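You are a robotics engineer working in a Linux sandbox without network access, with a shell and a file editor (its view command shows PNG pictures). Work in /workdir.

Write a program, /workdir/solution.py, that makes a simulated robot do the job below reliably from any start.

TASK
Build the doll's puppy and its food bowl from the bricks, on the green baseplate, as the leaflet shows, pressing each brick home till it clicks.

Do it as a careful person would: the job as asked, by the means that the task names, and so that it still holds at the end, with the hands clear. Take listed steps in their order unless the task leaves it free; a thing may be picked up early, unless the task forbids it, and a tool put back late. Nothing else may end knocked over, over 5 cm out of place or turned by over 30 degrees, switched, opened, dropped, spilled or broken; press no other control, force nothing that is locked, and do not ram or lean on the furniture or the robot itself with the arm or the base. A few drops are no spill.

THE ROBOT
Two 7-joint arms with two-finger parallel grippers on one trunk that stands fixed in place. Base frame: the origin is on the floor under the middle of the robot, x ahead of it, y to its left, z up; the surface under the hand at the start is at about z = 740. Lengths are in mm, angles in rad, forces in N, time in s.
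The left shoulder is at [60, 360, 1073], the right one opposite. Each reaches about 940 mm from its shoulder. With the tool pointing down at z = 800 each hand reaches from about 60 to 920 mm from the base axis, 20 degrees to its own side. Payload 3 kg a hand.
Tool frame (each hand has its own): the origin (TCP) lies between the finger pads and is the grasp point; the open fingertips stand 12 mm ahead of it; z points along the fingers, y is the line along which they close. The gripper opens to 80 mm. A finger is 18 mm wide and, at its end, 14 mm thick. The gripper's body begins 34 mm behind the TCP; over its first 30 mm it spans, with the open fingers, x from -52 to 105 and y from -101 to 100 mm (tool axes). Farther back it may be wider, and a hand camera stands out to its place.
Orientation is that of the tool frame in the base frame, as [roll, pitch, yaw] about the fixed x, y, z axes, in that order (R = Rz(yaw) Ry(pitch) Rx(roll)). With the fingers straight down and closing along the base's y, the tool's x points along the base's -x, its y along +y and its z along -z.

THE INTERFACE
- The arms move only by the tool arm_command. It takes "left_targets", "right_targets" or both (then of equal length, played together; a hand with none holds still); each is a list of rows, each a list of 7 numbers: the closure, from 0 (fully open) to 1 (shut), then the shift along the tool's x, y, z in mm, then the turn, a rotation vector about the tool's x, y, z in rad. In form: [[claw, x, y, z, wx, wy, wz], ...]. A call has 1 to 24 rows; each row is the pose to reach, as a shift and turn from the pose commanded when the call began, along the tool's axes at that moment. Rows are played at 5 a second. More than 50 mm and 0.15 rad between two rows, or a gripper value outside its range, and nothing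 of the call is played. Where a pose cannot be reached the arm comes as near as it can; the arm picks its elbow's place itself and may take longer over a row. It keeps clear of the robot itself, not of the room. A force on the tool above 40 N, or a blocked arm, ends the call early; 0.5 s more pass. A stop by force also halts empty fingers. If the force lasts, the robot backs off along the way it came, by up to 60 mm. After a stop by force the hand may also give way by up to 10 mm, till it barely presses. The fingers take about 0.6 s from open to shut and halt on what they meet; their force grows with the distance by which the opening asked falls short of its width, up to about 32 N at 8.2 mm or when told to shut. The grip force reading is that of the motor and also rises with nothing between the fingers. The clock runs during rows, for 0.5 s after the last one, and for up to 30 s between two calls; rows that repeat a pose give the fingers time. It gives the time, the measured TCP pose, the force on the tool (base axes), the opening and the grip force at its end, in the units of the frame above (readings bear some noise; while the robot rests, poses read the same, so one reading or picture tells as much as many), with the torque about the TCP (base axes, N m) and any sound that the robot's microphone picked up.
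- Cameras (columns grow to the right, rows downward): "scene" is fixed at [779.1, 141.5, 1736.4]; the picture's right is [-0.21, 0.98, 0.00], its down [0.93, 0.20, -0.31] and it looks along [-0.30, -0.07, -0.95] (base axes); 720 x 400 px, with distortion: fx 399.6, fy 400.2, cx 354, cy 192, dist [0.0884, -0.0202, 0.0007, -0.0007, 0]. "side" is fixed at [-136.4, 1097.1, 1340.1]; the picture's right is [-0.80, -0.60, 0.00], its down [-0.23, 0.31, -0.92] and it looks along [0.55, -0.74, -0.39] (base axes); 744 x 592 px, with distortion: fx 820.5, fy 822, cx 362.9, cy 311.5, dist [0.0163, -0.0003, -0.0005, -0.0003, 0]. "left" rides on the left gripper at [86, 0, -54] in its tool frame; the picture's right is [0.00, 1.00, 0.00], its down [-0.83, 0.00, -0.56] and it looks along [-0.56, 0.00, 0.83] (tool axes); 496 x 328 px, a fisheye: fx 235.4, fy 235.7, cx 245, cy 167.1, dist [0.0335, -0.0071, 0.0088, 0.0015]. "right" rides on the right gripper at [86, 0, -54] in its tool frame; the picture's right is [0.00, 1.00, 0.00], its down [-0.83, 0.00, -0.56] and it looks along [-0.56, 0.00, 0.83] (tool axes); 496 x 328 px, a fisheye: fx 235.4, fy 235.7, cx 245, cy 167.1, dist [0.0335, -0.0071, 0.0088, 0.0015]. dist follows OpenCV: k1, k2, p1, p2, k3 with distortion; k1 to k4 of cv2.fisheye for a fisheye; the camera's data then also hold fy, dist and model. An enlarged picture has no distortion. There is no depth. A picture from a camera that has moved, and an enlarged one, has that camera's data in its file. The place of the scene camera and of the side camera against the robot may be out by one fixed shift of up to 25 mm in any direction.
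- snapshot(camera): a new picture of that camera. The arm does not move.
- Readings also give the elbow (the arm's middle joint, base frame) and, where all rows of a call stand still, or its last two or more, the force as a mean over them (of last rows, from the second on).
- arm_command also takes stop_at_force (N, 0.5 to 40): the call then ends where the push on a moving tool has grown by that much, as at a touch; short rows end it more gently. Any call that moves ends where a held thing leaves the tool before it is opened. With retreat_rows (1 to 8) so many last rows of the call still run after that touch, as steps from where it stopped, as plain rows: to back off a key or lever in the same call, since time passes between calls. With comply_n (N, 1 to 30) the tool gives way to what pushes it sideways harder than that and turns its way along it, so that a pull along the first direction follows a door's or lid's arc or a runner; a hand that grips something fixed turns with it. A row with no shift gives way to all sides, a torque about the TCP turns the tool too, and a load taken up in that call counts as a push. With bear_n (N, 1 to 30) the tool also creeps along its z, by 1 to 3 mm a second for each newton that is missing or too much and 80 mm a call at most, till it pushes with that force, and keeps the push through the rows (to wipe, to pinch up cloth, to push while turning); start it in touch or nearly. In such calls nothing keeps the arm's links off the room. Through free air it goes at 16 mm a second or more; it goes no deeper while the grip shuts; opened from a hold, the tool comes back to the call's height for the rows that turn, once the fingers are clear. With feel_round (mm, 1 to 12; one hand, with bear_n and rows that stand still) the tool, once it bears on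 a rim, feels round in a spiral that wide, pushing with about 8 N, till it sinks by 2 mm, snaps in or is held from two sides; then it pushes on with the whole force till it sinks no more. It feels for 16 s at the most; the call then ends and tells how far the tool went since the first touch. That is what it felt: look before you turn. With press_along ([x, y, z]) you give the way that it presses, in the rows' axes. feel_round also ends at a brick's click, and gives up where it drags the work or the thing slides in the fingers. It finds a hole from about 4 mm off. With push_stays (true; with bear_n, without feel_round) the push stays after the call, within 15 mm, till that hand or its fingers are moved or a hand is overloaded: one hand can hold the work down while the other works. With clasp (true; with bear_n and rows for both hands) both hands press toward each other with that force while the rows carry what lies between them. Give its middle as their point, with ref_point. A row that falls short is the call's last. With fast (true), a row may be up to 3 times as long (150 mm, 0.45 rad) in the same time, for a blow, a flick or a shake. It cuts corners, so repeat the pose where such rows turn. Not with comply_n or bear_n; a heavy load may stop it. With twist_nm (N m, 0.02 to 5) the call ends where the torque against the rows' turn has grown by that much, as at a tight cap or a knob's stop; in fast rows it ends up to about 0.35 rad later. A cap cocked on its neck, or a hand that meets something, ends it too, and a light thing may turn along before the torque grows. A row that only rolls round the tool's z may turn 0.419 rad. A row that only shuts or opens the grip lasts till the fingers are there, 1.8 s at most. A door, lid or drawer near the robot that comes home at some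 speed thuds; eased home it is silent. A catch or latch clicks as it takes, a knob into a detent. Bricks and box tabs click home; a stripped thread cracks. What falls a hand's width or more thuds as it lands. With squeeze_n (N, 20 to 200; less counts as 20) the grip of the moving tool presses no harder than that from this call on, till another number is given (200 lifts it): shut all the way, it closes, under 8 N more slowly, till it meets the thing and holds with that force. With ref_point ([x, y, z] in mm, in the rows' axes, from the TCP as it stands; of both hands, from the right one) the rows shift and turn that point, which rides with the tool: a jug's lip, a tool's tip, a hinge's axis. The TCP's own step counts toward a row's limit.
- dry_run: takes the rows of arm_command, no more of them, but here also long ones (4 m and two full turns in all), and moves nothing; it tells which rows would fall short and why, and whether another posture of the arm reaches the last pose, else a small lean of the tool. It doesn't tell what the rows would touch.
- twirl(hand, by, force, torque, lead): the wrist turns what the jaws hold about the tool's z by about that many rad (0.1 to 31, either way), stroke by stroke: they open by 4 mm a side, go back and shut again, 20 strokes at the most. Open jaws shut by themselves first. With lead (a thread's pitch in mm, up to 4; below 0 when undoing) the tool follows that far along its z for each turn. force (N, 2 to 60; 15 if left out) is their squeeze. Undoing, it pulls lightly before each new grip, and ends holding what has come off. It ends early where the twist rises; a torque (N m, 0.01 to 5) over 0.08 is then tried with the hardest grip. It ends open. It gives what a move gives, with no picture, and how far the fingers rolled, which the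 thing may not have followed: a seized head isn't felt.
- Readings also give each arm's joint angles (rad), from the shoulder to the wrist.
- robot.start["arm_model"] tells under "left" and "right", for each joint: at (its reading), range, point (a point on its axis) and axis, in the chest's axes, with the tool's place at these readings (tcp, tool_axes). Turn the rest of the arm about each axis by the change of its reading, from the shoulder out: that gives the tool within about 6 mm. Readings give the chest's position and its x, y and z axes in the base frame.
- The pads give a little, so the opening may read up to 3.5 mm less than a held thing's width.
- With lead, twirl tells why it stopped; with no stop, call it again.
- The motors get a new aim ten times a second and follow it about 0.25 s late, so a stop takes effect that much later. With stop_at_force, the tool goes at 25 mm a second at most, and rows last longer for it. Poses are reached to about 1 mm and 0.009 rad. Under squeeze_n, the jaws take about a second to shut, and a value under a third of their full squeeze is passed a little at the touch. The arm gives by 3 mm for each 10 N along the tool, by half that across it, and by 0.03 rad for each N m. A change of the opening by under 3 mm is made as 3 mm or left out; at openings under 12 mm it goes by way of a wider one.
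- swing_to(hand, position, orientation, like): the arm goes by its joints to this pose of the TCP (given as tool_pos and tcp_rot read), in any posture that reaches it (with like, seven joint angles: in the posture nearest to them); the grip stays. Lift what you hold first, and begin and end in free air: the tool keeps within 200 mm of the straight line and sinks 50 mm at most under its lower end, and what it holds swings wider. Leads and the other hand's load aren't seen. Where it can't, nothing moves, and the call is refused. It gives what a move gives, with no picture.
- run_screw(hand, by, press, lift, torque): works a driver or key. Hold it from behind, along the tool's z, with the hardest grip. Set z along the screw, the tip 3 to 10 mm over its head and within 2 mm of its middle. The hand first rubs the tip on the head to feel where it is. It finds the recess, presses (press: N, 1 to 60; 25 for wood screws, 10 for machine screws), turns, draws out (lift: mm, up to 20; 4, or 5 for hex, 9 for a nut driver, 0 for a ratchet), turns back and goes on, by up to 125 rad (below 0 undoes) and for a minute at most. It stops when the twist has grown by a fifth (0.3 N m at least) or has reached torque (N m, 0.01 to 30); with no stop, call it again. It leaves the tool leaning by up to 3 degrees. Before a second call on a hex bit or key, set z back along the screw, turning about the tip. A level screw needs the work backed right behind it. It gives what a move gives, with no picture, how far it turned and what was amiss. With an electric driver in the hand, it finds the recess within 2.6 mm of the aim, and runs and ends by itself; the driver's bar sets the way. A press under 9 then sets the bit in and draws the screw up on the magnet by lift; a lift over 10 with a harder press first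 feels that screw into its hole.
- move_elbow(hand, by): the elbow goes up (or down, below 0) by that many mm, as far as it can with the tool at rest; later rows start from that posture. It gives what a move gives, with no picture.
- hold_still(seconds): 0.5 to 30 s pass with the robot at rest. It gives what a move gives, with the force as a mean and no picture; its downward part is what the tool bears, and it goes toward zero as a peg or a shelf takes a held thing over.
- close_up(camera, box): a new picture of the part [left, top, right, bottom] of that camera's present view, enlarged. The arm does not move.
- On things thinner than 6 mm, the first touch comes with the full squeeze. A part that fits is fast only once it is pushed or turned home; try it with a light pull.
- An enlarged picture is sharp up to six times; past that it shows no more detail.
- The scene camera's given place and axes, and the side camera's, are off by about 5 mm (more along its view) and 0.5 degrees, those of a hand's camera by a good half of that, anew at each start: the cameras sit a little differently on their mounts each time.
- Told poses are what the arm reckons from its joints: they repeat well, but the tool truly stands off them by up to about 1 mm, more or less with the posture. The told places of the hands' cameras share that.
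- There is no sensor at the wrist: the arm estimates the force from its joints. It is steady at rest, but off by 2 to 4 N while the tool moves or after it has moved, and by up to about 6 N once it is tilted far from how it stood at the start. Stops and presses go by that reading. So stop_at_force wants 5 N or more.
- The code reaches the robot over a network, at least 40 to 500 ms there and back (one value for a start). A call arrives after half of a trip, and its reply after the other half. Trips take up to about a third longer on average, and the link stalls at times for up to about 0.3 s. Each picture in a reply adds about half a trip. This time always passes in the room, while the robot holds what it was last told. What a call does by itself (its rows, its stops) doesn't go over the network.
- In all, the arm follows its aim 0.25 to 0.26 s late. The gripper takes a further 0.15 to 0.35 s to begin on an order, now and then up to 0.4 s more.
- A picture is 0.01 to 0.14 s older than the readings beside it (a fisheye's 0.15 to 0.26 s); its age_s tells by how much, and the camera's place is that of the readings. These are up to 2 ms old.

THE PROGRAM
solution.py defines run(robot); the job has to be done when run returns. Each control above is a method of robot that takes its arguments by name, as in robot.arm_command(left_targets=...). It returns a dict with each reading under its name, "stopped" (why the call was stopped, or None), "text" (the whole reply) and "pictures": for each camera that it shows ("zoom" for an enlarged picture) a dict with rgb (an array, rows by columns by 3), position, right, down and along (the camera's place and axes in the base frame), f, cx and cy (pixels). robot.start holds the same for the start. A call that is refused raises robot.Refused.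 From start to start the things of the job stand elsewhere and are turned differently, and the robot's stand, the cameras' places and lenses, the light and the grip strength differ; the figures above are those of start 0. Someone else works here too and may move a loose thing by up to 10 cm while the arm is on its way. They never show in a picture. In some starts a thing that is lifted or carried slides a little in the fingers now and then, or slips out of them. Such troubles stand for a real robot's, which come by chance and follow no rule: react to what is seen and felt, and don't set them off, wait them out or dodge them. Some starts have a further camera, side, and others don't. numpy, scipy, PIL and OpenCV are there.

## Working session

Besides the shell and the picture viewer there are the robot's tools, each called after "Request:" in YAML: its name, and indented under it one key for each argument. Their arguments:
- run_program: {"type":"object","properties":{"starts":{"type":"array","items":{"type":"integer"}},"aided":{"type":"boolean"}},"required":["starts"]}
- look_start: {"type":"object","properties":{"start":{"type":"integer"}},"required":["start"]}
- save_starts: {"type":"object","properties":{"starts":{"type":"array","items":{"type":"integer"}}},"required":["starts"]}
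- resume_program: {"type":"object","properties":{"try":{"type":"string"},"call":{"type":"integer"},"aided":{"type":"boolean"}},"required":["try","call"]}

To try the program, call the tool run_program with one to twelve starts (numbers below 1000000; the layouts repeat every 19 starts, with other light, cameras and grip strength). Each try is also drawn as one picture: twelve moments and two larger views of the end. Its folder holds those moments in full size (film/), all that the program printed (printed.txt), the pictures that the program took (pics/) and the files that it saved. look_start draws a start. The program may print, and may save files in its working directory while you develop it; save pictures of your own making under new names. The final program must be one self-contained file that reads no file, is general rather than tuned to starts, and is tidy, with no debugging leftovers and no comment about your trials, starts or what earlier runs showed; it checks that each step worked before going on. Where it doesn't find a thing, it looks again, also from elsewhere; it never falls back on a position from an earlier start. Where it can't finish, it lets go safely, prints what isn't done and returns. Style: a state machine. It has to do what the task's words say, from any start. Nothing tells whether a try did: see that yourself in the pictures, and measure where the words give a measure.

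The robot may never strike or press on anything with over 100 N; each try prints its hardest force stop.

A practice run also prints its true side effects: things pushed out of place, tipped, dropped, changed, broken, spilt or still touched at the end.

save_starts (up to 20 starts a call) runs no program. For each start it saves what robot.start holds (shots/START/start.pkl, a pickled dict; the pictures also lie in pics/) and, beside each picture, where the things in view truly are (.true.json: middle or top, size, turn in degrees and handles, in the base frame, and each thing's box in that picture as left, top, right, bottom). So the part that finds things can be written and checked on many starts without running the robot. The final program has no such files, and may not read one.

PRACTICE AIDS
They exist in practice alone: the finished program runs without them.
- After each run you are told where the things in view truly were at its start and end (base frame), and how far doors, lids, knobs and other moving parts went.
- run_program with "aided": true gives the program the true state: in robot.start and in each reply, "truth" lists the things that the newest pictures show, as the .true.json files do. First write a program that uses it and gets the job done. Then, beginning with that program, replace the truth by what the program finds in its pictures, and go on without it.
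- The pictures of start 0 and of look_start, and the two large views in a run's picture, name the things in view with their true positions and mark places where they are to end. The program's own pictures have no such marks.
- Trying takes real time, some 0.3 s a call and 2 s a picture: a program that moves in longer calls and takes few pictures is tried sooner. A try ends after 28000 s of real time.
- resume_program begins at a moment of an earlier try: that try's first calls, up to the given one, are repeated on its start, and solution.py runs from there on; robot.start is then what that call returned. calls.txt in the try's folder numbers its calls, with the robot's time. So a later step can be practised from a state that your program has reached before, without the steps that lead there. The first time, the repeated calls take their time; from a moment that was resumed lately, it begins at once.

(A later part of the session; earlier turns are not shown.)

```bash
cd /workdir && cat src/d_arm.py; sed -n 1,250p src/e_planning.py
```

```text
# ---------------------------------------------------------------- the arms

UPPER_ARM, FOREARM, WRIST_BEHIND, WRIST_ASIDE = 326.5, 392.5, 207.0, 88.0
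LEAST_BEND = -0.24
ROLL_MIDDLE, ROLL_SPAN = 0.785, 2.865
ROWS_PER_CALL, ROW_SHIFT, ROW_TURN, FINEST_TURN = 24, 42.0, 0.13, 0.0055
RESTING_JOINTS = [-0.41, -0.63, 0.0, 2.69, 0.0, 1.09, -0.41]
OUTWARD_YIELD = 0.12   # mm away from the shoulder for each mm that the arm gives under a push


class Trouble(Exception):
    """A step did not work out."""


def camera_pose(picture):
    left, _, right = np.linalg.svd(np.stack([picture["right"], picture["down"], picture["along"]], 1))
    pose = shift(*picture["position"])
    pose[:3, :3] = left @ right
    return pose


class Hand:
    """One arm with its gripper and its camera; pose is where the tool is, aim where it was sent."""

    def __init__(self, robot, side, heard):
        self.robot, self.side, self.heard = robot, side, heard
        self.sign = 1 if side == "left" else -1
        self.shoulder = np.array([60.0, 360.0 * self.sign, 1073.0])
        self.rest = shift(380, 500 * self.sign, 1060) @ FINGERS_DOWN
        self.opening = WIDEST
        self.note(robot.start)
        self.aim = self.pose
        self.lens = robot.start["pictures"][side]
        self.mount = inverse(self.pose) @ camera_pose(self.lens)

    def note(self, reply):
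        self.pose = shift(*reply[self.side + "_tool_pos"])
        self.pose[:3, :3] = Rotation.from_euler("xyz", reply[self.side + "_tcp_rot"]).as_matrix()
        self.width = reply[self.side + "_width"]
        self.push = reply[self.side + "_wrist_force"][2]
        self.elbow_drift = abs(reply[self.side + "_joint angles"][2])
        self.listen(reply)

    def listen(self, reply):
        sounds = " ".join(line for line in reply["text"].splitlines() if line.startswith("heard"))
        self.heard.update({sound: sounds.count(sound) for sound in ("click", "pop")})

    @property
    def holding(self):
        return self.opening == 0 and self.width > 3

    def azimuth(self, point):
        return np.arctan2(point[1] - self.shoulder[1], point[0] - self.shoulder[0])

    def roll(self, pose):
        """How far the last joint stands from the middle of its range in a pose."""
        x, y, _ = ((self.shoulder - pose[:3, 3]) * [1, 1, pose[2, 2] ** 4]) @ pose[:3, :3]
        return wrap(np.arctan2(y, x) + self.sign * ROLL_MIDDLE)

    def slack(self, pose):
        """How far a pose lies inside the arm's reach and the ranges of its wrist, in mm."""
        x, y, z = apply(inverse(pose), self.shoulder)
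        aside, behind = np.hypot(x, y) - WRIST_ASIDE, -z - WRIST_BEHIND
        stretch = np.hypot(aside, behind)
        cosine = (stretch ** 2 + FOREARM ** 2 - UPPER_ARM ** 2) / (2 * stretch * FOREARM)
        bend = np.arctan2(aside, behind) - np.arccos(min(cosine, 1.0))
        return min(UPPER_ARM + FOREARM - stretch, stretch - 220, 200 * (bend - LEAST_BEND),
                   200 * (ROLL_SPAN - 0.15 - abs(self.roll(pose))))

    def side_lean(self, pose):
        """How far the tool leans out of the arm's own plane; the elbow has to swing out for that."""
        return abs((turn(z=-self.azimuth(pose[:3, 3])) @ pose)[1, 2])

    def within_reach(self, pose):
        """The pose, drawn toward the arm's easy range as far as need be."""
        for _ in range(15):
            if self.slack(pose) < 20:
                pose = shift(*0.1 * ([480, 200 * self.sign] - pose[:2, 3])) @ pose
        return pose

    def line(self, start, end, stride=ROW_SHIFT):
        """Poses on a straight line, turning the way that keeps the last joint in its range."""
        a, b = start[:3, 3], end[:3, 3]
        swing = self.azimuth(b) - self.azimuth(a)
        spin = self.roll(end) - self.roll(start)
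        spin += wrap(heading(end) - heading(start) - swing - spin)
        tilt = offset(turn(z=swing + spin) @ start, end)[3:]
        count = np.linalg.norm(b - a) / stride
        count = int(max(count, (abs(spin) + 1.5 * abs(swing) + np.linalg.norm(tilt)) / ROW_TURN)) + 1
        poses = []
        for part in np.arange(1, count + 1) / count:
            point = a + part * (b - a)
            pose = turn(z=self.azimuth(point) - self.azimuth(a) + part * spin) @ start @ turn(*(part * tilt))
            pose[:3, 3] = point
            poses.append(pose)
        return poses

    def route(self, *stops, stride=ROW_SHIFT):
        """Poses through the given stops, with a short rest at each."""
        poses = []
        for start, end in zip((self.aim, *stops), stops):
            poses += self.line(start, end, stride) + [end]
        return poses

    def play(self, poses, **options):
        for first in range(0, len(poses), ROWS_PER_CALL):
            part = poses[first:first + ROWS_PER_CALL]
            rows = [[1 - self.opening / WIDEST, *map(float, offset(self.aim, pose))] for pose in part]
            reply = self.robot.arm_command(**{self.side + "_targets": rows}, **options)
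            self.note(reply)
            self.aim = self.pose if reply["stopped"] else part[-1]
            if reply["stopped"]:
                raise Trouble(f"the {self.side} hand was {reply['stopped']}")

    def move(self, *stops, stride=ROW_SHIFT, **options):
        """Goes through free air and makes sure of having got to the last stop."""
        self.play(self.route(*stops, stride=stride), **options)
        if self.misses(stops[-1]):
            self.aim = self.pose
            self.raise_elbow()
            self.play(self.route(stops[-1]), stop_at_force=10)
        if self.misses(stops[-1]):
            self.aim = self.pose
            raise Trouble(f"the {self.side} hand fell short")
        self.aim = moved(self.aim, offset(self.aim, self.pose) / 2)

    def misses(self, pose):
        return np.linalg.norm(offset(self.pose, pose) * [1, 1, 1, 100, 100, 100]) > 5

    def come_to_rest(self):
        self.note(self.robot.hold_still(seconds=0.5))
        self.aim = self.pose

    def raise_elbow(self):
        """Undoes the elbow's sideways drift, which would in time run the shoulder into its stop."""
        if self.elbow_drift > 0.45:
            self.note(self.robot.move_elbow(hand=self.side, by=200))
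            self.aim = self.pose

    def untwist(self):
        """Brings the resting arm back into its natural posture, if there is a way."""
        self.raise_elbow()
        if self.elbow_drift > 0.5:
            angles = Rotation.from_matrix(self.rest[:3, :3]).as_euler("xyz")
            with suppress(self.robot.Refused):
                self.note(self.robot.swing_to(hand=self.side, position=self.rest[:3, 3].tolist(),
                                              orientation=angles.tolist(), like=RESTING_JOINTS))
            self.aim = self.pose

    def nudge(self, wanted):
        """Corrects the aim by what the pose is off; turns finer than the arm's steps are left out."""
        error = offset(self.pose, wanted)
        error[3:] *= np.abs(error[3:]) > FINEST_TURN
        self.play([moved(self.aim, error)] * 2)

    def sink(self, depth, aside=(0.0, 0.0)):
        """Lowers the aim slowly; against something, the arm's give makes this a push."""
        self.play(self.route(shift(*aside, -depth) @ self.aim, stride=2.0))

    def bear_down(self, depth):
        """Pushes harder, or eases off, making up for the way the arm yields outward under load."""
        azimuth = self.azimuth(self.pose[:3, 3])
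        self.sink(depth, -OUTWARD_YIELD * depth * np.array([np.cos(azimuth), np.sin(azimuth)]))

    def touch_down(self, pose, short=2.5, stride=ROW_SHIFT):
        """Goes slowly to a pose next to something, and is content with a touch that far short of it."""
        try:
            self.move(pose, stride=stride, stop_at_force=9)
        except Trouble:
            if np.linalg.norm(offset(self.pose, pose)[:3]) > short:
                raise

    def set_opening(self, opening):
        self.opening = float(np.clip(opening, 0, WIDEST))
        self.play([self.aim])

    def fisheye_pixels(self, points):
        x, y, z = apply(inverse(self.pose @ self.mount), points).T
        aside = np.hypot(x, y) + 1e-9
        angle = np.arctan2(aside, z)
        bent = angle * (1 + sum(k * angle ** (2 * n) for n, k in enumerate(self.lens["dist"], 1)))
        return np.c_[self.lens["cx"] + self.lens["f"] * bent * x / aside,
                     self.lens["cy"] + self.lens["fy"] * bent * y / aside]

    def photograph(self, points, margin=0.0):
        """An enlarged picture that shows the points and a margin (mm) round them."""
        pixels = self.fisheye_pixels(points)
        distance = np.linalg.norm(np.mean(points, axis=0) - (self.pose @ self.mount)[:3, 3])
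        border = margin * self.lens["f"] / distance
        size = np.array(self.lens["rgb"].shape[1::-1])
        low = np.clip(pixels.min(0) - border, 0, size - 30)
        high = np.clip(pixels.max(0) + border, low + 30, size)
        reply = self.robot.close_up(camera=self.side, box=[*map(float, low), *map(float, high)])
        self.listen(reply)
        picture = reply["pictures"]["zoom"]
        centre = picture["cx"], picture["cy"]
        return View(picture["rgb"], self.pose @ self.mount, picture["f"], centre, (self.pose, self.width))

    def photograph_table(self, low, high):
        """A plan view of a rectangle of the table, from as many pictures as it takes to be sharp."""
        cuts = [np.linspace(a, b, int(np.ceil((b - a) / 270)) + 1) for a, b in zip(low, high)]
        views = []
        for xs, ys in product(*(list(zip(cut, cut[1:])) for cut in cuts)):
            tile = list(product(np.linspace(*xs, 3), np.linspace(*ys, 3), [TABLE]))
            views.append(self.photograph(np.array(tile), 6.0))
        return plan_view(views, low, high)

    def calibrate(self):
        """Corrects the camera's place on the hand by how it sees the finger pads."""
        sightings = []
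        for opening in (WIDEST, WIDEST / 2):
            self.set_opening(opening)
            edges = pad_edges(self.width)
            sightings.append((self.photograph(apply(self.pose, edges.points), 14.0), edges))
        seen = search_pose(*sightings[-1], self.pose, [10, 10, 10, 0, 0, 0], 1.0)
        for window in (1.5, 0.6):
            seen = refine_pose(sightings, seen, self.pose, [5, 5, 5, 0.006, 0.006, 0.006], window)
        if min(support(view, edges, seen) for view, edges in sightings) < 0.45:
            return False
        self.mount = inverse(seen) @ self.pose @ self.mount
        return True


# ---------------------------------------------------------------- what is where, and how to take it

LOOK_BACK = 38.0    # how far short of a piece the hand stops to look at it
RELEASE = 7.0       # how much the fingers open to let go
LEAST_ROOM = 1.2    # between the gripper and anything that it is not to touch
LOWEST_TRAVEL = TABLE + 62
SLIDE_LENGTH = 60.0
HEADINGS = np.arange(24) * np.pi / 12


def gripper_blocks(opening):
    return np.concatenate([finger_blocks(opening), np.array([PALM] + HOUSING, float) + [-4, 4]])


def lowest_point(tool, blocks):
    return tool[2, 3] + (blocks * tool[2, :3, None]).min(2).sum(1).min()


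RIGHTING_LEANS = [(lean, lowest_point(FINGERS_DOWN @ turn(y=lean), gripper_blocks(WIDEST)))
                  for lean in np.radians(np.arange(-45, 61, 4.5))]


def clearance(tool, opening, points, load=None):
    """The room left round the gripper (and a load: shape, pose in the tool) as it comes in along its z."""
    blocks = gripper_blocks(opening)
    if load is not None:
        hull = apply(load[1], load[0].hull)
        blocks = np.concatenate([blocks, [np.c_[hull.min(0), hull.max(0)]]])
    lowest = lowest_point(tool, blocks)
    if lowest < TABLE + LEAST_ROOM / 2:
        return lowest - TABLE - LEAST_ROOM
    local = apply(inverse(tool), points)
    local = local[(np.abs(local[:, :2]) < 140).all(1) & (local[:, 2] < blocks[:, 2, 1].max() + 30)]
    beside = np.maximum(blocks[:, None, :2, 0] - local[:, :2], local[:, :2] - blocks[:, None, :2, 1])
    gaps = np.maximum(beside.max(2), local[:, 2] - blocks[:, 2, 1:])
    return float(gaps.min(initial=30.0))


def nearby(points, pose, radius):
    return points[np.linalg.norm(points[:, :2] - pose[:2, 3], axis=1) < radius]


def thinned(clouds):
    """Clouds of points as one, without the points that all but repeat another."""
    points = np.vstack([np.empty((0, 3)), *clouds])
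    return points[np.unique(points // 5, axis=0, return_index=True)[1]]


def room_at_seat(tool, grip, points):
    return min(clearance(tool, grip.width + spare, points) for spare in (0, RELEASE))


def drawn_back(tool, distance=LOOK_BACK):
    return tool @ shift(z=-distance)


@dataclass(eq=False)
class Grip:
    """The tool's pose in a piece's frame, the width between the fingers, and how awkward that is.

    The ending is the piece's pose when it is set down again, but for its place and heading.
    """
    hold: np.ndarray
    width: float
    cost: float
    ending: np.ndarray = field(default_factory=lambda: shift(z=TABLE))


def tip_height(shape):
    """How far over a piece's underside the fingertips end."""
    return 6.5 if shape.height > PLATE else 1.7


def leaning(lean):
    """The tool's pose, leaning about the closing line, whose fingertips come down to the origin."""
    return FINGERS_DOWN @ turn(y=lean) @ shift(FINGER_HALF * np.sign(lean), 0, -TIP)


def grips_on(shape, offsets, leans):
    """Grips on parallel sides, shifted along the fingers' width and leaning."""
    for quarter, along, lean in product(range(0, 4, 2 if shape.sloped else 1), offsets, np.radians(leans)):
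        length, width = 2 * np.roll(shape.half, quarter)
        if width < WIDEST - 12 and abs(along) <= length / 2 - 4:
            hold = turn(z=quarter * QUARTER) @ shift(along, 0, tip_height(shape)) @ leaning(lean)
            yield Grip(hold, width, abs(along) + 200 * abs(lean) + abs(width - 32) / 4)


def pad_share(shape, hold, gap):
    """How much of the poorer pad has the piece under it, with the pads that far apart."""
    pad = np.array(list(product(np.linspace(-8.6, 8.6, 12), [gap / 2], np.linspace(-4, TIP - 0.5, 12))))
    return min((depth_inside(apply(hold, pad * [1, side, 1]), [(shape, np.eye(4))]) > 0).mean() for side in (1, -1))


def toppling(shape, pose):
    """How badly a piece let go in a pose lands: upright below 0.5, on a side up to 1.5, else on its top."""
    up = pose[2, :3] / np.r_[shape.half, shape.height / 2]
    return np.arctan2(np.abs(up[:2]).max(), up[2]) / QUARTER


def righted(shape, hold):
    """The most upright pose in which a piece can be let go on the table, over the origin, and what that costs."""
    options = []
    for lean, lowest in RIGHTING_LEANS:
        pose = FINGERS_DOWN @ turn(y=lean) @ inverse(hold)
        bottom = apply(pose, shape.hull)[:, 2].min()
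        drop = max(0.5, bottom - lowest + 1.5)
        if drop < 6:
            cost = np.interp(toppling(shape, pose), [0, 0.25, 0.5, 1.0, 1.4, 2], [0, 30, 250, 300, 700, 750])
            cost += 60 * np.arccos(np.clip(pose[2, 2], -1, 1)) + 30 * abs(lean) + 6 * drop
            options.append((cost, shift(*-apply(pose, shape.middle)[:2], TABLE + drop - bottom) @ pose))
    return min(options, key=lambda option: option[0], default=(np.inf, None))


def stray_grips(piece, play):
    """Grips on opposite faces of a piece that lies anyhow, with some play along them; the best first."""
    shape, down = piece.kind.shape, -piece.pose[2, :3]
    grips = []
    for across in [*np.eye(3), *-np.eye(3)]:
        low, high = np.sort(shape.hull @ across)[[0, -1]]
        if abs(across @ down) > 0.65 or high - low > WIDEST - 12:
            continue
        along = np.cross(across, down) / np.linalg.norm(np.cross(across, down))
        frame = shift(*shape.middle + ((low + high) / 2 - shape.middle @ across) * across)
        frame[:3, :3] = np.c_[-along, across, np.cross(across, along)]
        bottom = apply(inverse(frame), shape.hull)[:, 2].min()
        gap = max(high - low - 2 - 2 * STUD_HEIGHT * abs(across[2]), 0)
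        for lean, aside, up in product(np.radians((-29.5, -20, -10, 0, 10, 20, 30, 38, 45)),
                                       (0, -6, 6, -11, 11, -17, 17, -24, 24), (1.5, 2.5, 4, 7, 11, 16, 22)):
            hold = frame @ shift(aside, 0, bottom + up) @ leaning(lean)
            share = min(pad_share(shape, shift(*error * along) @ hold, gap) for error in (-play, play))
            if share > 0.04:
                cost, ending = righted(shape, hold)
                cost += 30 * abs(lean) + 4 / share + 60 * abs(across[2]) + abs(aside) / 2
                grips.append(Grip(hold, high - low, cost, ending))
    return sorted((grip for grip in grips if grip.ending is not None), key=lambda grip: grip.cost)


def pushing_tools(piece, way, hands):
    """Poses of a hand's shut fingers behind a piece that is to go a certain way, or else bearing on its top."""
    surface = apply(piece.pose, piece.kind.shape.surface)
    top = surface[:, 2].max()
    contacts = (8, 0), (4, 0), (2, 0), (2, 0.5 * piece.kind.shape.half.min())
    leans = np.radians((0, 10, -10, 20, -20, 30, 42))
    for (depth, ahead), lean, hand, yaw in product(contacts, leans, hands, HEADINGS):
        tips = np.r_[surface[surface[:, 2] > top - depth, :2].mean(0), top - depth] + ahead * way
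        tool = level(*tips, hand.azimuth(tips) + yaw) @ leaning(lean)
        if hand.side_lean(tool) > 0.5:
            continue
        if depth > 2:
            behind = (shift(*-back * way) @ tool for back in range(14, 66, 3))
            tool = next((tool for tool in behind if clearance(tool, 0, surface) > LEAST_ROOM), None)
        if tool is not None:
            yield hand, tool


@dataclass(eq=False)
class Job:
    """One hand takes one piece, from the given one of its like poses, to a seat or to a spot on the table."""
    hand: Hand
    piece: Piece
    source: np.ndarray
    grip: Grip
    opening: float
    cost: float
    seat: Seat = None
    spot: np.ndarray = None
    sliding: bool = False

    @property
    def tool(self):
        return self.source @ self.grip.hold


class Table:
    """What is known of the things on the table."""

    def __init__(self, hands):
        self.hands = hands
        self.base = None
        self.built, self.loose, self.tried = [], [], []
        self.leaflets = self.clutter = np.empty((0, 3))
        self.known_top = np.empty((0, 2), np.float32)

    @property
    def open_seats(self):
        return [seat for seat in PLAN if seat not in self.built]

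    def parts(self, seats=None):
        """The baseplate and the pieces on it as shapes with poses in the baseplate's frame."""
        seats = self.built if seats is None else seats
        return [(BASEPLATE.shape, np.eye(4))] + [(seat.kind.shape, seat.pose) for seat in seats]

    def bodies(self, seats=None):
        return [] if self.base is None else [(shape, self.base @ at) for shape, at in self.parts(seats)]

    @property
    def top(self):
        """The height of what is built, over the table."""
        return max(at[2, 3] + shape.top for shape, at in self.parts())

    def obstacles(self, without=None, seats=None):
        bodies = self.bodies(seats) + [piece.body for piece in self.loose if piece is not without]
        return np.vstack([self.leaflets, self.clutter] + [apply(at, shape.surface) for shape, at in bodies])

    def sure_of(self, kind):
        """The loose pieces of a kind that were seen well, but no more than the open seats call for."""
        pieces = sorted((piece for piece in self.loose if piece.kind is kind), key=lambda piece: -piece.score)
        return [piece for piece in pieces if piece.score > FAIRLY][:self.wanted(kind)]

    def wanted(self, kind):
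        return sum(seat.kind is kind for seat in self.open_seats)

    def missing(self):
        return [kind for kind in KINDS if len(self.sure_of(kind)) < self.wanted(kind)]

    def known(self):
        built = [Piece(seat.kind, self.base @ seat.pose) for seat in self.built]
        return [Piece(BASEPLATE, self.base)] + built + [piece for kind in KINDS for piece in self.sure_of(kind)]

    def locate_baseplate(self, scans):
        """Brings the baseplate's pose up to date from (plan view, labels) pairs."""
        pose, score = max((find_baseplate(*scan, self.parts(), self.base) for scan in scans), key=lambda fit: fit[1])
        if score > (FAINT if self.base is None else FAIRLY):
            self.base = levelled(pose, TABLE)
            if not self.built:
                self.base = min(Piece(BASEPLATE, self.base).like_poses(), key=self.remoteness)

    def take_stock(self, scans):
        """Brings the baseplate's pose and the loose pieces up to date."""
        self.locate_baseplate(scans)
        found = []
        for plan, labels in scans:
            labels = np.where(silhouettes(plan, self.bodies()), UNSEEN, labels)
            found += find_pieces(plan, labels)
            self.loose = [piece for piece in self.loose if not is_gone(plan, labels, piece)]
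        for piece in sorted(found, key=lambda piece: -piece.score):
            rivals = [other for other in self.loose if apart(piece.pose, other.pose) < 18]
            if not any(other.astray or other.score > piece.score for other in rivals):
                self.loose = [other for other in self.loose if other not in rivals] + [piece]

    def admit(self, piece):
        """Takes in a piece that was looked at from all sides, in place of what it was taken for before."""
        known = self.known()
        self.loose = [other for other in self.loose if other in known or apart(piece.pose, other.pose) > 25] + [piece]
        distance = np.linalg.norm(self.clutter[:, :2] - piece.pose[:2, 3], axis=1)
        self.clutter = self.clutter[distance > np.linalg.norm(piece.kind.shape.half) + 20]

    def take_surroundings(self, scans):
        """Notes the leaflets, the clutter, and where there surely is table top."""
        bodies = self.bodies() + [piece.body for piece in self.loose]
```

```bash
cd /workdir && sed -n 250,499p src/e_planning.py
```

```text
        bodies = self.bodies() + [piece.body for piece in self.loose]
        boards, clutter = [], []
        for plan, labels in scans:
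            taken = silhouettes(plan, bodies)
            found = find_leaflets(plan, np.where(taken, WOOD, labels), self.base[0, 3])
            clutter.append(find_clutter(plan, labels, taken | covered_by(plan, found)))
            boards += found
        self.leaflets, self.clutter = thinned(boards), thinned(clutter)
        sure = [self.base] + [piece.pose for piece in self.loose if piece.score > FAIRLY]
        self.known_top = np.vstack([self.known_top, np.float32(sure)[:, :2, 3]])

    def remoteness(self, base):
        """How far the arms have to stretch to build on a baseplate in this pose."""
        return sum(min(np.linalg.norm((base @ seat.pose)[:2, 3] - hand.shoulder[:2]) for hand in self.hands) ** 8
                   for seat in PLAN)

    def open_side(self, seat):
        """The direction (x, y in the seat's frame) away from the built pieces that stand against a seat."""
        away = np.zeros(2)
        for other in self.built:
            corners = apply(inverse(seat.pose) @ other.pose, other.kind.shape.hull)
            low, high = corners.min(0), corners.max(0)
            gaps = np.maximum(low[:2], -high[:2]) - seat.kind.shape.half
            if high[2] > STUD_HEIGHT + 1 and gaps.max() < 1 and gaps.min() < -1:
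                away[gaps.argmax()] -= np.sign(low[gaps.argmax()])
        return away

    def seat_grips(self, seat, hand, seats=None):
        """The grips with which a hand can set a piece on its seat, and what each costs there."""
        points = nearby(self.obstacles(seats=seats), self.base, 260)
        options = []
        for grip in grips_on(seat.kind.shape, (0, -3.5, 3.5), (0, -10, 10, -20, 20)):
            tool = self.base @ seat.pose @ grip.hold
            slack = min(hand.slack(tool), hand.slack(raised(tool, 45)))
            cost = grip.cost + max(0, 40 - slack)
            if slack < 8 or (options and cost > min(cost for _, cost in options) + 40):
                continue
            if room_at_seat(tool, grip, points) >= LEAST_ROOM:
                options.append((grip, cost))
        return options

    def was_tried(self, tool):
        """How often a piece was gone for with about this tool pose, in vain."""
        return sum(apart(tool, old) < 40 and abs(wrap(heading(tool) - heading(old))) < 0.3 for old in self.tried)

    def picks(self, hand, piece, grips, points):
        """The ways in which a hand can take a piece with the given (grip, cost) pairs."""
        points = nearby(points, piece.pose, 320)
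        for source, (grip, cost) in product(piece.like_poses(), grips):
            tool = source @ grip.hold
            slack = min(hand.slack(tool), hand.slack(drawn_back(tool)))
            if slack < 4:
                continue
            for spare in (15, 11, 8):
                room = clearance(tool, grip.width + spare, points)
                if room >= spare / 4:
                    cost += max(0, 40 - slack) + 3 * (15 - spare) + 3 * max(0, 10 - room)
                    cost += np.linalg.norm(tool[:3, 3] - hand.shoulder) / 20 + 2 * abs(hand.roll(tool))
                    cost += 40 * hand.side_lean(tool)
                    cost += 200 * max(0, 0.45 - piece.score) + 150 * self.was_tried(tool)
                    yield Job(hand, piece, source, grip, grip.width + spare, cost)
                    break

    def free_picks(self, piece, points):
        """Any way at all of taking a piece; a leaning tool is tried only where an upright one fails."""
        for leans in ((0,), (-12, 12, -24, 24), (30, 35, 39, 42, 45)):
            grips = [(grip, grip.cost) for grip in grips_on(piece.kind.shape, (0, -11, 11, -27, 27), leans)]
            jobs = [job for hand in self.hands for job in self.picks(hand, piece, grips, points)]
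            yield from sorted(jobs, key=lambda job: job.cost)

    def direct_jobs(self, seat):
        jobs = []
        for hand in self.hands:
            grips = self.seat_grips(seat, hand)
            for piece in self.loose:
                if piece.kind is seat.kind and not piece.astray:
                    jobs += self.picks(hand, piece, grips, self.obstacles(piece))
        for job in jobs:
            job.seat = seat
            job.cost += apart(job.source, self.base) / 30
        return sorted(jobs, key=lambda job: job.cost)

    def inside_top(self, place):
        """How far a place (x, y) lies inside the known part of the table top."""
        return cv2.pointPolygonTest(cv2.convexHull(self.known_top), tuple(map(float, place)), True)

    def spots(self, piece):
        """Free places on the known part of the table top, the handiest first."""
        ranges = (np.arange(low, high, 20.0) for low, high in zip(self.known_top.min(0), self.known_top.max(0)))
        grid = np.array([place for place in product(*ranges) if self.inside_top(place) > 0])
        points = self.obstacles(piece)
        room = cKDTree(points[:, :2]).query(grid)[0] - np.linalg.norm(piece.kind.shape.half)
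        cost = np.linalg.norm(grid - [480, 0], axis=1) - 4 * np.minimum(room, 40)
        return [grid[i] for i in np.argsort(cost) if room[i] > 8]

    def set_downs(self, job):
        """Poses on the table in which a job's hand can leave its piece."""
        points, hand, hold = self.obstacles(job.piece), job.hand, job.grip.hold
        for x, y in self.spots(job.piece)[:None if job.piece.astray else 80]:
            spots = [level(x, y, 0, yaw) @ job.grip.ending for yaw in HEADINGS[::1 if job.piece.astray else 2]]
            for spot in sorted(spots, key=lambda spot: hand.side_lean(spot @ hold)):
                tool = spot @ hold
                if hand.side_lean(tool) < 0.4 and hand.slack(tool) > 30 and clearance(tool, job.opening, points) > 6:
                    yield spot

    def halfway_spots(self, job):
        """The spots for a piece that is astray where it lands upright, or can be turned further from."""
        kind, points = job.piece.kind, self.obstacles(job.piece)
        landing = toppling(kind.shape, job.grip.ending)
        onward = None
        for spot in islice(self.set_downs(job), 150):
            there = Piece(kind, spot)
            onward = onward or [(grip, 0) for grip in stray_grips(there, 2.0)
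                                if toppling(kind.shape, grip.ending) < landing - 0.5][:60]
            if landing < 0.5 or any(any(self.picks(hand, there, onward, points)) for hand in self.hands):
                yield spot

    def rescue(self, piece):
        """A job that takes a piece that is astray to a free spot, and turns it as far upright as may be.

        Where there is no room to come in square to it, the closing fingers square it.
        """
        points = nearby(self.obstacles(), piece.pose, 320)
        middle = apply(piece.pose, piece.kind.shape.middle)
        for twist in (0, 0.13, -0.13, 0.26, -0.26, 0.39, -0.39):
            squared = Piece(piece.kind, level(*middle, twist) @ shift(*-middle) @ piece.pose, piece.score)
            jobs = (job for grip in stray_grips(piece, 2.0 + 16 * abs(twist)) for hand in self.hands
                    for job in self.picks(hand, squared, [(grip, grip.cost)], points))
            for count in (30, 60, 120):
                for job in sorted(islice(jobs, count), key=lambda job: job.cost)[:15]:
                    job.piece = piece
                    job.spot = next(self.halfway_spots(job), None)
                    if job.spot is not None:
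                        return job
        return None

    def open_ways(self, piece):
        """Directions in which a piece can be pushed into the open and stay on the table, the freest first."""
        points = self.obstacles(piece)
        walls = cKDTree(points[points[:, 2] > TABLE + BASEPLATE.shape.top + 1, :2])
        middle, ways = apply(piece.pose, piece.kind.shape.middle), []
        for way in (turn(z=angle)[:3, 0] for angle in HEADINGS):
            path = np.linspace(middle, middle + SLIDE_LENGTH * way, 7)[:, :2]
            room = walls.query(path, distance_upper_bound=100)[0].clip(max=100)
            if room.min() > min(room[0] - 8, 22) and self.inside_top(path[-1]) > min(self.inside_top(path[0]), -25):
                ways.append((room[-1], way))
        return [way for _, way in sorted(ways, key=lambda entry: -entry[0])]

    def relay(self, piece):
        """A job that sets a piece down where it can be taken to its seat from."""
        seat = next((seat for seat in self.open_seats if seat.kind is piece.kind), None)
        if seat is None or piece.astray:
            return None
        later = self.built + self.open_seats[:self.open_seats.index(seat)]
        grips = {hand: self.seat_grips(seat, hand, later) for hand in self.hands}
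        fair = 70 + min((cost for options in grips.values() for _, cost in options), default=0)
        points = self.obstacles(piece, later)
        for job in islice(self.free_picks(piece, self.obstacles(piece)), 8):
            for spot in self.set_downs(job):
                if any(onward.cost < fair for hand in self.hands
                       for onward in self.picks(hand, Piece(piece.kind, spot), grips[hand], points)):
                    job.spot = spot
                    return job
        return None

    def slide(self, piece):
        """A job in which the shut fingers push or drag a piece that cannot be gripped to where it can."""
        points = nearby(self.obstacles(piece), piece.pose, 320)
        for way in self.open_ways(piece):
            steps = np.array([shift(*length * way) for length in np.linspace(0, SLIDE_LENGTH, 7)])
            end = steps[-1] @ piece.pose
            if not piece.astray and not any(self.free_picks(Piece(piece.kind, end), points)):
                continue
            for hand, tool in pushing_tools(piece, way, self.hands):
                clear = (hand.slack(pose) > 4 and clearance(pose, 0, points) > LEAST_ROOM for pose in steps @ tool)
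                if not self.was_tried(tool) and all(clear):
                    grip = Grip(inverse(piece.pose) @ tool, 0.0, 0.0)
                    return Job(hand, piece, piece.pose, grip, 0.0, 0.0, spot=end, sliding=True)
        return None

    def crown_of(self, seat):
        """Where a built piece is pressed, in its own frame; an overhanging one is pressed through what covers it."""
        crown = np.array([*seat.kind.shape.crown, 0.0])
        for other in self.built if seat.overhanging else [seat]:
            at = inverse(seat.pose) @ other.pose
            if (np.abs(apply(inverse(at), crown)[:2]) < other.kind.shape.half).all():
                crown[2] = max(crown[2], at[2, 3] + other.kind.shape.top)
        return crown

    def presses(self):
        """Jobs in which the shut fingers press the built pieces that they can get at, the weakest joints first."""
        points, jobs = nearby(self.obstacles(), self.base, 260), []
        for seat in sorted(reversed(self.built), key=lambda seat: not seat.overhanging):
            piece, crown, options = Piece(seat.kind, self.base @ seat.pose), self.crown_of(seat), []
            leans = np.radians((0,) if len(seat.kind.shape.studs) else (0, -10, 10, -20, 20))
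            for hand, quarter, along, lean in product(self.hands, range(4), (0, -3.5, 3.5, -7, 7), leans):
                hold = shift(*crown) @ turn(z=quarter * QUARTER) @ shift(x=along) @ leaning(lean)
                tool = piece.pose @ hold
                if hand.slack(tool) > 8 and clearance(raised(tool, 3), 0, points) > LEAST_ROOM:
                    room = min(clearance(raised(tool, up), 0, points) for up in (3, 30, 60, 90))
                    cost = abs(along) + 40 * abs(lean) + max(0, 40 - hand.slack(tool)) + abs(hand.roll(tool))
                    if room > LEAST_ROOM:
                        options.append(Job(hand, piece, piece.pose, Grip(hold, 0.0, 0.0), 0.0, cost - 8 * room, seat))
            jobs += sorted(options, key=lambda job: job.cost)[:1]
        return jobs

    def endangered(self, job):
        """A piece that can be taken now, but no longer once this job's piece is seated."""
        for piece in self.loose:
            if piece is not job.piece and apart(piece.pose, self.base) < 260:
                later, now = self.obstacles(piece, self.built + [job.seat]), self.obstacles(piece)
                if not any(self.free_picks(piece, later)) and any(self.free_picks(piece, now)):
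                    return piece
        return None

    def next_job(self):
        """The next piece to seat, or else a move that makes that possible."""
        strays = [piece for piece in self.loose if piece.astray]
        for job in filter(None, chain(map(self.rescue, strays), map(self.slide, strays))):
            return job
        seat = self.open_seats[0]
        jobs = self.direct_jobs(seat)
        if jobs:
            threatened = self.endangered(jobs[0])
            return (threatened and self.relay(threatened)) or jobs[0]
        wanted = [piece for piece in self.loose if piece.kind is seat.kind]
        neighbours = [piece for piece in self.loose if piece.kind is not seat.kind
                      and any(apart(piece.pose, other.pose) < 90 for other in wanted)]
        moves = chain(map(self.relay, wanted + neighbours), map(self.slide, wanted))
        return next(filter(None, moves), None)

    def way(self, hand, target, load=None):
        """The stops of the lowest clear way to a pose; a load is kept low until near the end."""
        points = self.obstacles()
        start, opening = hand.pose, max(hand.width, hand.opening)
        for detour, rise in product((0, 120, 240), np.arange(0, 300, 25.0)):
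            ends = [raised(end, max(0, LOWEST_TRAVEL + rise - end[2, 3])) for end in (start, target)]
            direct = hand.line(*ends, 20.0)
            if detour:
                ends.insert(1, shift(x=-detour) @ direct[len(direct) // 2])
            elif load is not None and apart(*ends) > 200:
                near = next(pose for pose in direct if apart(pose, target) < 150)
                ends.insert(1, raised(near, min(0, ends[0][2, 3] - near[2, 3])))
            poses = [pose for a, b in zip(ends, ends[1:]) for pose in hand.line(a, b, 25.0)]
            if all(hand.slack(pose) > 0 and clearance(pose, opening, points, load) > 12 for pose in poses):
                stops = [stop for stop, last in zip(ends + [target], [start] + ends) if not np.allclose(stop, last)]
                return stops or [target]
        raise Trouble(f"there is no clear way for the {hand.side} hand")
```

```bash
cd /workdir && sed -n 1,280p src/f_builder.py
```

```text
# ---------------------------------------------------------------- the state machine

SURVEY_HEIGHT = TABLE + 320
SURVEY_SHIFTS = [(0, 0), (50, -110), (-30, 110)]
HOVER, PERCHED = 5.3, 4.2   # a piece's height over its seat: just clear of the studs, and resting on them
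STIFFNESS = 2.0             # N of push for each mm by which the aim is lowered
MOST_ATTEMPTS = 6           # at pressing one piece home before it is set down and taken anew
MOST_MENDS = 4              # rounds of pressing the built pieces again
MOST_DETOURS = 40           # troubles, pushes and set-downs in all


class State(Enum):
    CALIBRATE = auto()   # find each camera's place on its hand
    SURVEY = auto()      # look over the whole table
    HUNT = auto()        # look closely for a missing piece
    CHOOSE = auto()      # plan the next move, in the leaflet's order
    REACH = auto()       # go to the piece and check that it is still there
    SLIDE = auto()       # push a hemmed-in piece into the open
    GRASP = auto()       # take the piece
    SET_DOWN = auto()    # leave it where it can be taken better
    APPROACH = auto()    # carry it over its seat and check the baseplate
    ALIGN = auto()       # line it up with the studs
    PRESS = auto()       # press it till it clicks
    RELEASE = auto()     # let go and rise
    VERIFY = auto()      # check that it sits on its seat and has clicked
    TAMP = auto()        # press it again from above
    MEND = auto()        # press the built pieces again, as one of them is loose
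    RECOVER = auto()     # back off and look at what has changed
    FINISH = auto()      # let go, take the hands away and report
    DONE = auto()


class Builder:
    """Each state is a method of the same name that does one step and returns the next state."""

    def __init__(self, robot):
        self.robot, self.heard, self.state = robot, Counter(), State.CALIBRATE
        self.hands = [Hand(robot, side, self.heard) for side in ("left", "right")]
        self.table = Table(self.hands)
        self.job = self.sighting = None
        self.suspects, self.presses = [], []
        self.taken = self.held = self.target = None
        self.surveys = self.detours = self.attempts = self.tamps = self.mends = 0
        self.joints_before = None
        self.skew = 0.0

    def run(self):
        while self.state is not State.DONE:
            step = self.state.name.lower()
            try:
                self.state = getattr(self, step)()
            except Exception as trouble:
                print(f"{step}: {trouble}")
                self.detours += 1
                self.state = self.state_after_trouble()

    def state_after_trouble(self):
        if self.state is State.FINISH:
            return State.DONE
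        return State.FINISH if self.detours > MOST_DETOURS + 3 else State.RECOVER

    @property
    def joints(self):
        """How many pieces are fast: each clicks as it goes home and pops if it comes loose."""
        return self.heard["click"] - self.heard["pop"]

    @property
    def unfast(self):
        """How many of the built pieces are not fast."""
        return len(self.table.built) - self.joints

    @property
    def all_fast(self):
        """Whether the piece in work has clicked, and so has anything loose that can be pressed through it."""
        clicked = self.joints_before is not None and self.joints > self.joints_before
        return clicked and (self.job.seat.overhanging or self.unfast < 0)

    # ------------------------------------------------------------ moving and looking

    @property
    def load(self):
        return None if self.held is None else (self.job.piece.kind.shape, self.held)

    def park(self, hand):
        if np.linalg.norm(offset(hand.pose, hand.rest)[:3]) > 20:
            hand.move(*self.table.way(hand, hand.rest, self.load))
        hand.untwist()

    def travel(self, hand, target):
        for other in self.hands:
            if other is not hand or hand.elbow_drift > 1.2:
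                self.park(other)
        hand.move(*self.table.way(hand, target, self.load))
        hand.raise_elbow()

    def scan(self, hand, station, low, high):
        """Looks down on a rectangle of the table from above a station (x, y)."""
        self.travel(hand, hand.within_reach(shift(*station, SURVEY_HEIGHT) @ FINGERS_DOWN))
        plan = hand.photograph_table(np.array(low, float), np.array(high, float))
        labels = colour_labels(plan)
        if self.load and hand is self.job.hand:
            labels[cv2.dilate(silhouettes(plan, [(self.load[0], hand.pose @ self.held)]), disc(30)) > 0] = UNSEEN
        return plan, labels

    def scan_round(self, hand, pose):
        centre = pose[:2, 3]
        station = centre + [-90, 0] + SURVEY_SHIFTS[self.detours % len(SURVEY_SHIFTS)]
        return [self.scan(hand, station, centre - 210, centre + 210)]

    def look_round(self, place):
        """Pictures of a place and of what may lie over it, from several sides."""
        hand = min(self.hands, key=lambda hand: np.linalg.norm(place - hand.shoulder))
        points = self.table.obstacles()
        top = nearby(points, shift(*place), 70)[:, 2].max(initial=TABLE)
        views = []
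        for angle in np.array([-2.1, -0.7, 0.7, 2.1]) + 0.3 * (self.detours % 3 - 1):
            yaw = hand.azimuth(place) - hand.sign * ROLL_MIDDLE + angle
            for height in max(top + 55, TABLE + 110) + np.arange(0, 90, 30):
                tool = hand.within_reach(level(*place[:2], height, yaw) @ FINGERS_DOWN @ shift(x=25))
                if clearance(tool, WIDEST, points) > 20:
                    self.travel(hand, tool)
                    views.append(hand.photograph(np.array([[*place[:2], TABLE], [*place[:2], top]]), 85.0))
                    break
        return views

    def suspect(self, scans, kinds, last):
        """Notes where pieces of these kinds may lie, going by plan views and by the pose where they were last."""
        known, self.suspects = self.table.known(), []
        for kind in kinds:
            glimpses = [piece.pose[:3, 3] for piece in self.table.loose if piece.kind is kind and piece not in known]
            self.suspects += [(kind, place) for place in suspect_places(scans, kind, last[:3, 3], glimpses, known)]

    def next_search(self):
        """The state that follows a search, going by what is still missing."""
        missing = self.table.missing()
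        self.suspects = [(kind, place) for kind, place in self.suspects if kind in missing]
        if self.suspects:
            return State.HUNT
        return State.SURVEY if missing and self.surveys < len(SURVEY_SHIFTS) else State.CHOOSE

    def neighbours(self, piece):
        return [other.body for other in self.table.loose
                if other is not piece and apart(other.pose, piece.pose) < 110] + self.table.bodies()

    def look_at_piece(self, hand, piece):
        """A picture of the place where a piece is expected, and what stands there most likely."""
        view = hand.photograph(apply(piece.pose, piece.kind.shape.hull), 14.0)
        fits = [fit_piece(view, kind, piece.pose @ turn(z=angle), 7.0, self.neighbours(piece))
                for kind in KINDS if kind.colour == piece.kind.colour
                for angle in np.arange(0, kind.shape.period - 0.1, QUARTER)]
        return view, max(fits, key=lambda fit: fit.score + 0.05 * (fit.kind is piece.kind))

    def edges_of(self, piece, view, pose):
        parts = [(piece.kind.shape, np.eye(4))]
        return visible_edges(view, parts, pose, self.neighbours(piece))

    def look_at_baseplate(self, hand):
        """Corrects the baseplate's pose, which must be about what it was."""
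        table = self.table
        view = hand.photograph(np.vstack([apply(at, shape.hull) for shape, at in table.bodies()]), 10.0)
        others = [(self.load[0], hand.pose @ self.held)] if self.load else []
        pose, score = fit_standing(view, table.parts(), table.base, 7.0, others)
        if score < CLEARLY or best_row(view, table.parts(), pose, others) is not pose:
            raise Trouble("the baseplate is not where it was")
        table.base = levelled(pose, TABLE)

    def see_source(self):
        """The pose of the piece that stands between the open fingers."""
        job, kind = self.job, self.job.piece.kind
        view = job.hand.photograph(apply(job.source, kind.shape.hull), 10.0)
        edges = self.edges_of(job.piece, view, job.source)
        start = search_pose(view, edges, job.source, [2.4, 2.4, 0, 0, 0, 0], 0.4)
        source = refine_pose([self.sighting, (view, edges)], start, job.source, [2, 2, 1, 0.004, 0.004, 0.05])
        if balanced_support(view, edges, source) < 0.3:
            raise Trouble(f"the {kind.name} is not between the fingers")
        return source

    def see_load(self, view):
        """Whether the held piece is seen; it is measured from how it was taken, unless it has slid since."""
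        hand, kind = self.job.hand, self.job.piece.kind
        if not hand.holding:
            raise Trouble(f"the {kind.name} has slipped out of the fingers")

        def fit(pose, spread):
            edges = visible_edges(view, [(kind.shape, self.taken)], pose, self.table.bodies())
            pose = refine_pose([(view, edges)], pose, pose, spread)
            return edges, pose, balanced_support(view, edges, pose)

        edges, pose, score = fit(hand.pose, [0.2, 0.5, 0.2, 0.008, 0.012, 0.008])
        self.held = inverse(hand.pose) @ pose @ self.taken
        shifted = np.hypot(*offset(hand.pose, pose)[[0, 2]]) > 0.8
        if shifted or score < 0.6:
            start = search_pose(view, edges, hand.pose, [6, 0, 13, 0, 0.25, 0])
            _, slid, better = fit(start, [1, 0.5, 1, 0.008, 0.03, 0.008])
            close = np.linalg.norm(offset(pose, slid) * [1, 1, 1, 40, 40, 40]) < 3
            if better - score > (0.1 if not shifted else -0.02 if close else 0.06):
                self.taken = self.held = inverse(hand.pose) @ slid @ self.taken
                score = better
        return score > 0.3

    def see_seat(self, view, seat, pose, others):
        """The pose of a seat, from the edges of the pieces round it."""
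        parts = [(shape, inverse(seat.pose) @ at) for shape, at in self.table.parts()]
        edges = visible_edges(view, parts, pose, others)
        start = search_pose(view, edges, pose, [3.0, 3.0, 0, 0, 0, 0], 0.5)
        upright = levelled(pose, TABLE + seat.pose[2, 3])
        pose = refine_pose([(view, edges)], start, upright, [2, 2, 0.6, 0.004, 0.004, 0.02])
        if balanced_support(view, edges, pose) < 0.36:
            raise Trouble("the puppy is not where it was")
        return pose

    def sight(self):
        """Measures the held piece and its seat in one picture."""
        hand, seat = self.job.hand, self.job.seat
        places = hand.pose @ self.held, self.target, raised(self.target, -BRICK)
        view = hand.photograph(np.vstack([apply(place, seat.kind.shape.hull) for place in places]), 12.0)
        if not self.see_load(view):
            raise Trouble(f"the {seat.kind.name} is not in the fingers as it should be")
        self.target = self.see_seat(view, seat, self.target, [(seat.kind.shape, hand.pose @ self.held)])

    def misfit(self):
        """The held piece's shift and turn from its seat."""
        return offset(self.target, self.job.hand.pose @ self.held)

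    def gap(self):
        """The held piece's height over its seat if it is in line with it, however far off the camera it is."""
        hand, error = self.job.hand, self.misfit()
        ray = offset(self.target, hand.pose @ hand.mount)[:3] - [0, 0, self.job.seat.kind.shape.height]
        return error[2] - ray[2] * (error[:2] @ ray[:2]) / (ray[:2] @ ray[:2])

    def over_seat(self, gap, stand_off=0.0):
        """The tool pose that holds the piece over its seat, standing off from pieces beside it."""
        aside = stand_off * self.table.open_side(self.job.seat)
        return self.target @ shift(*aside, gap) @ inverse(self.held)

    def push_home(self, idle, studs, at_end):
        """Bears down stroke by stroke, as hard as so many studs call for, but too gently to lever an overhang off."""
        hand, pops = self.job.hand, self.heard["pop"]
        stroke, hardest = (1.5, 9.5) if self.job.seat.overhanging else (4.0, 4 + 2.5 * studs + 1.5 * self.attempts)
        for _ in range(9):
            lacking = hardest - (hand.push - idle)
            if lacking < 0 or self.heard["pop"] > pops or at_end():
                break
            hand.bear_down(min(stroke, 1 + lacking / STIFFNESS))

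    def press_from_above(self, tool, studs, at_end):
        """Comes down with the shut fingers to a pose on top of a piece, pushes, and goes back."""
        hand, above = self.job.hand, self.job.hand.pose
        hand.set_opening(0)
        hand.touch_down(raised(tool, 2.0), stride=6)
        self.push_home(hand.push, studs, at_end)
        hand.move(above, stride=6)

    # ------------------------------------------------------------ the states

    def calibrate(self):
        for hand in self.hands:
            for x in (None, 520, 400):
                if x is not None:
                    hand.move(shift(x, hand.pose[1, 3], SURVEY_HEIGHT) @ FINGERS_DOWN)
                if hand.calibrate():
                    break
            else:
                print(f"the {hand.side} camera could not be checked against its fingers")
        return State.SURVEY

    def survey(self):
        dx, dy = SURVEY_SHIFTS[self.surveys % len(SURVEY_SHIFTS)]
        self.surveys += 1
        scans = []
        for hand in self.hands:
            ys = sorted([-130 * hand.sign, 660 * hand.sign])
            for x, xs in ((440, (290, 760)), (690, (560, 1050))):
                station = x + dx, (260 + dy) * hand.sign
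                scans.append(self.scan(hand, station, *zip(xs, ys)))
        self.table.take_stock(scans)
        if self.table.base is None:
            print("the green baseplate was not found")
            return State.SURVEY if self.surveys < 2 * len(SURVEY_SHIFTS) else State.FINISH
        self.table.take_surroundings(scans)
```

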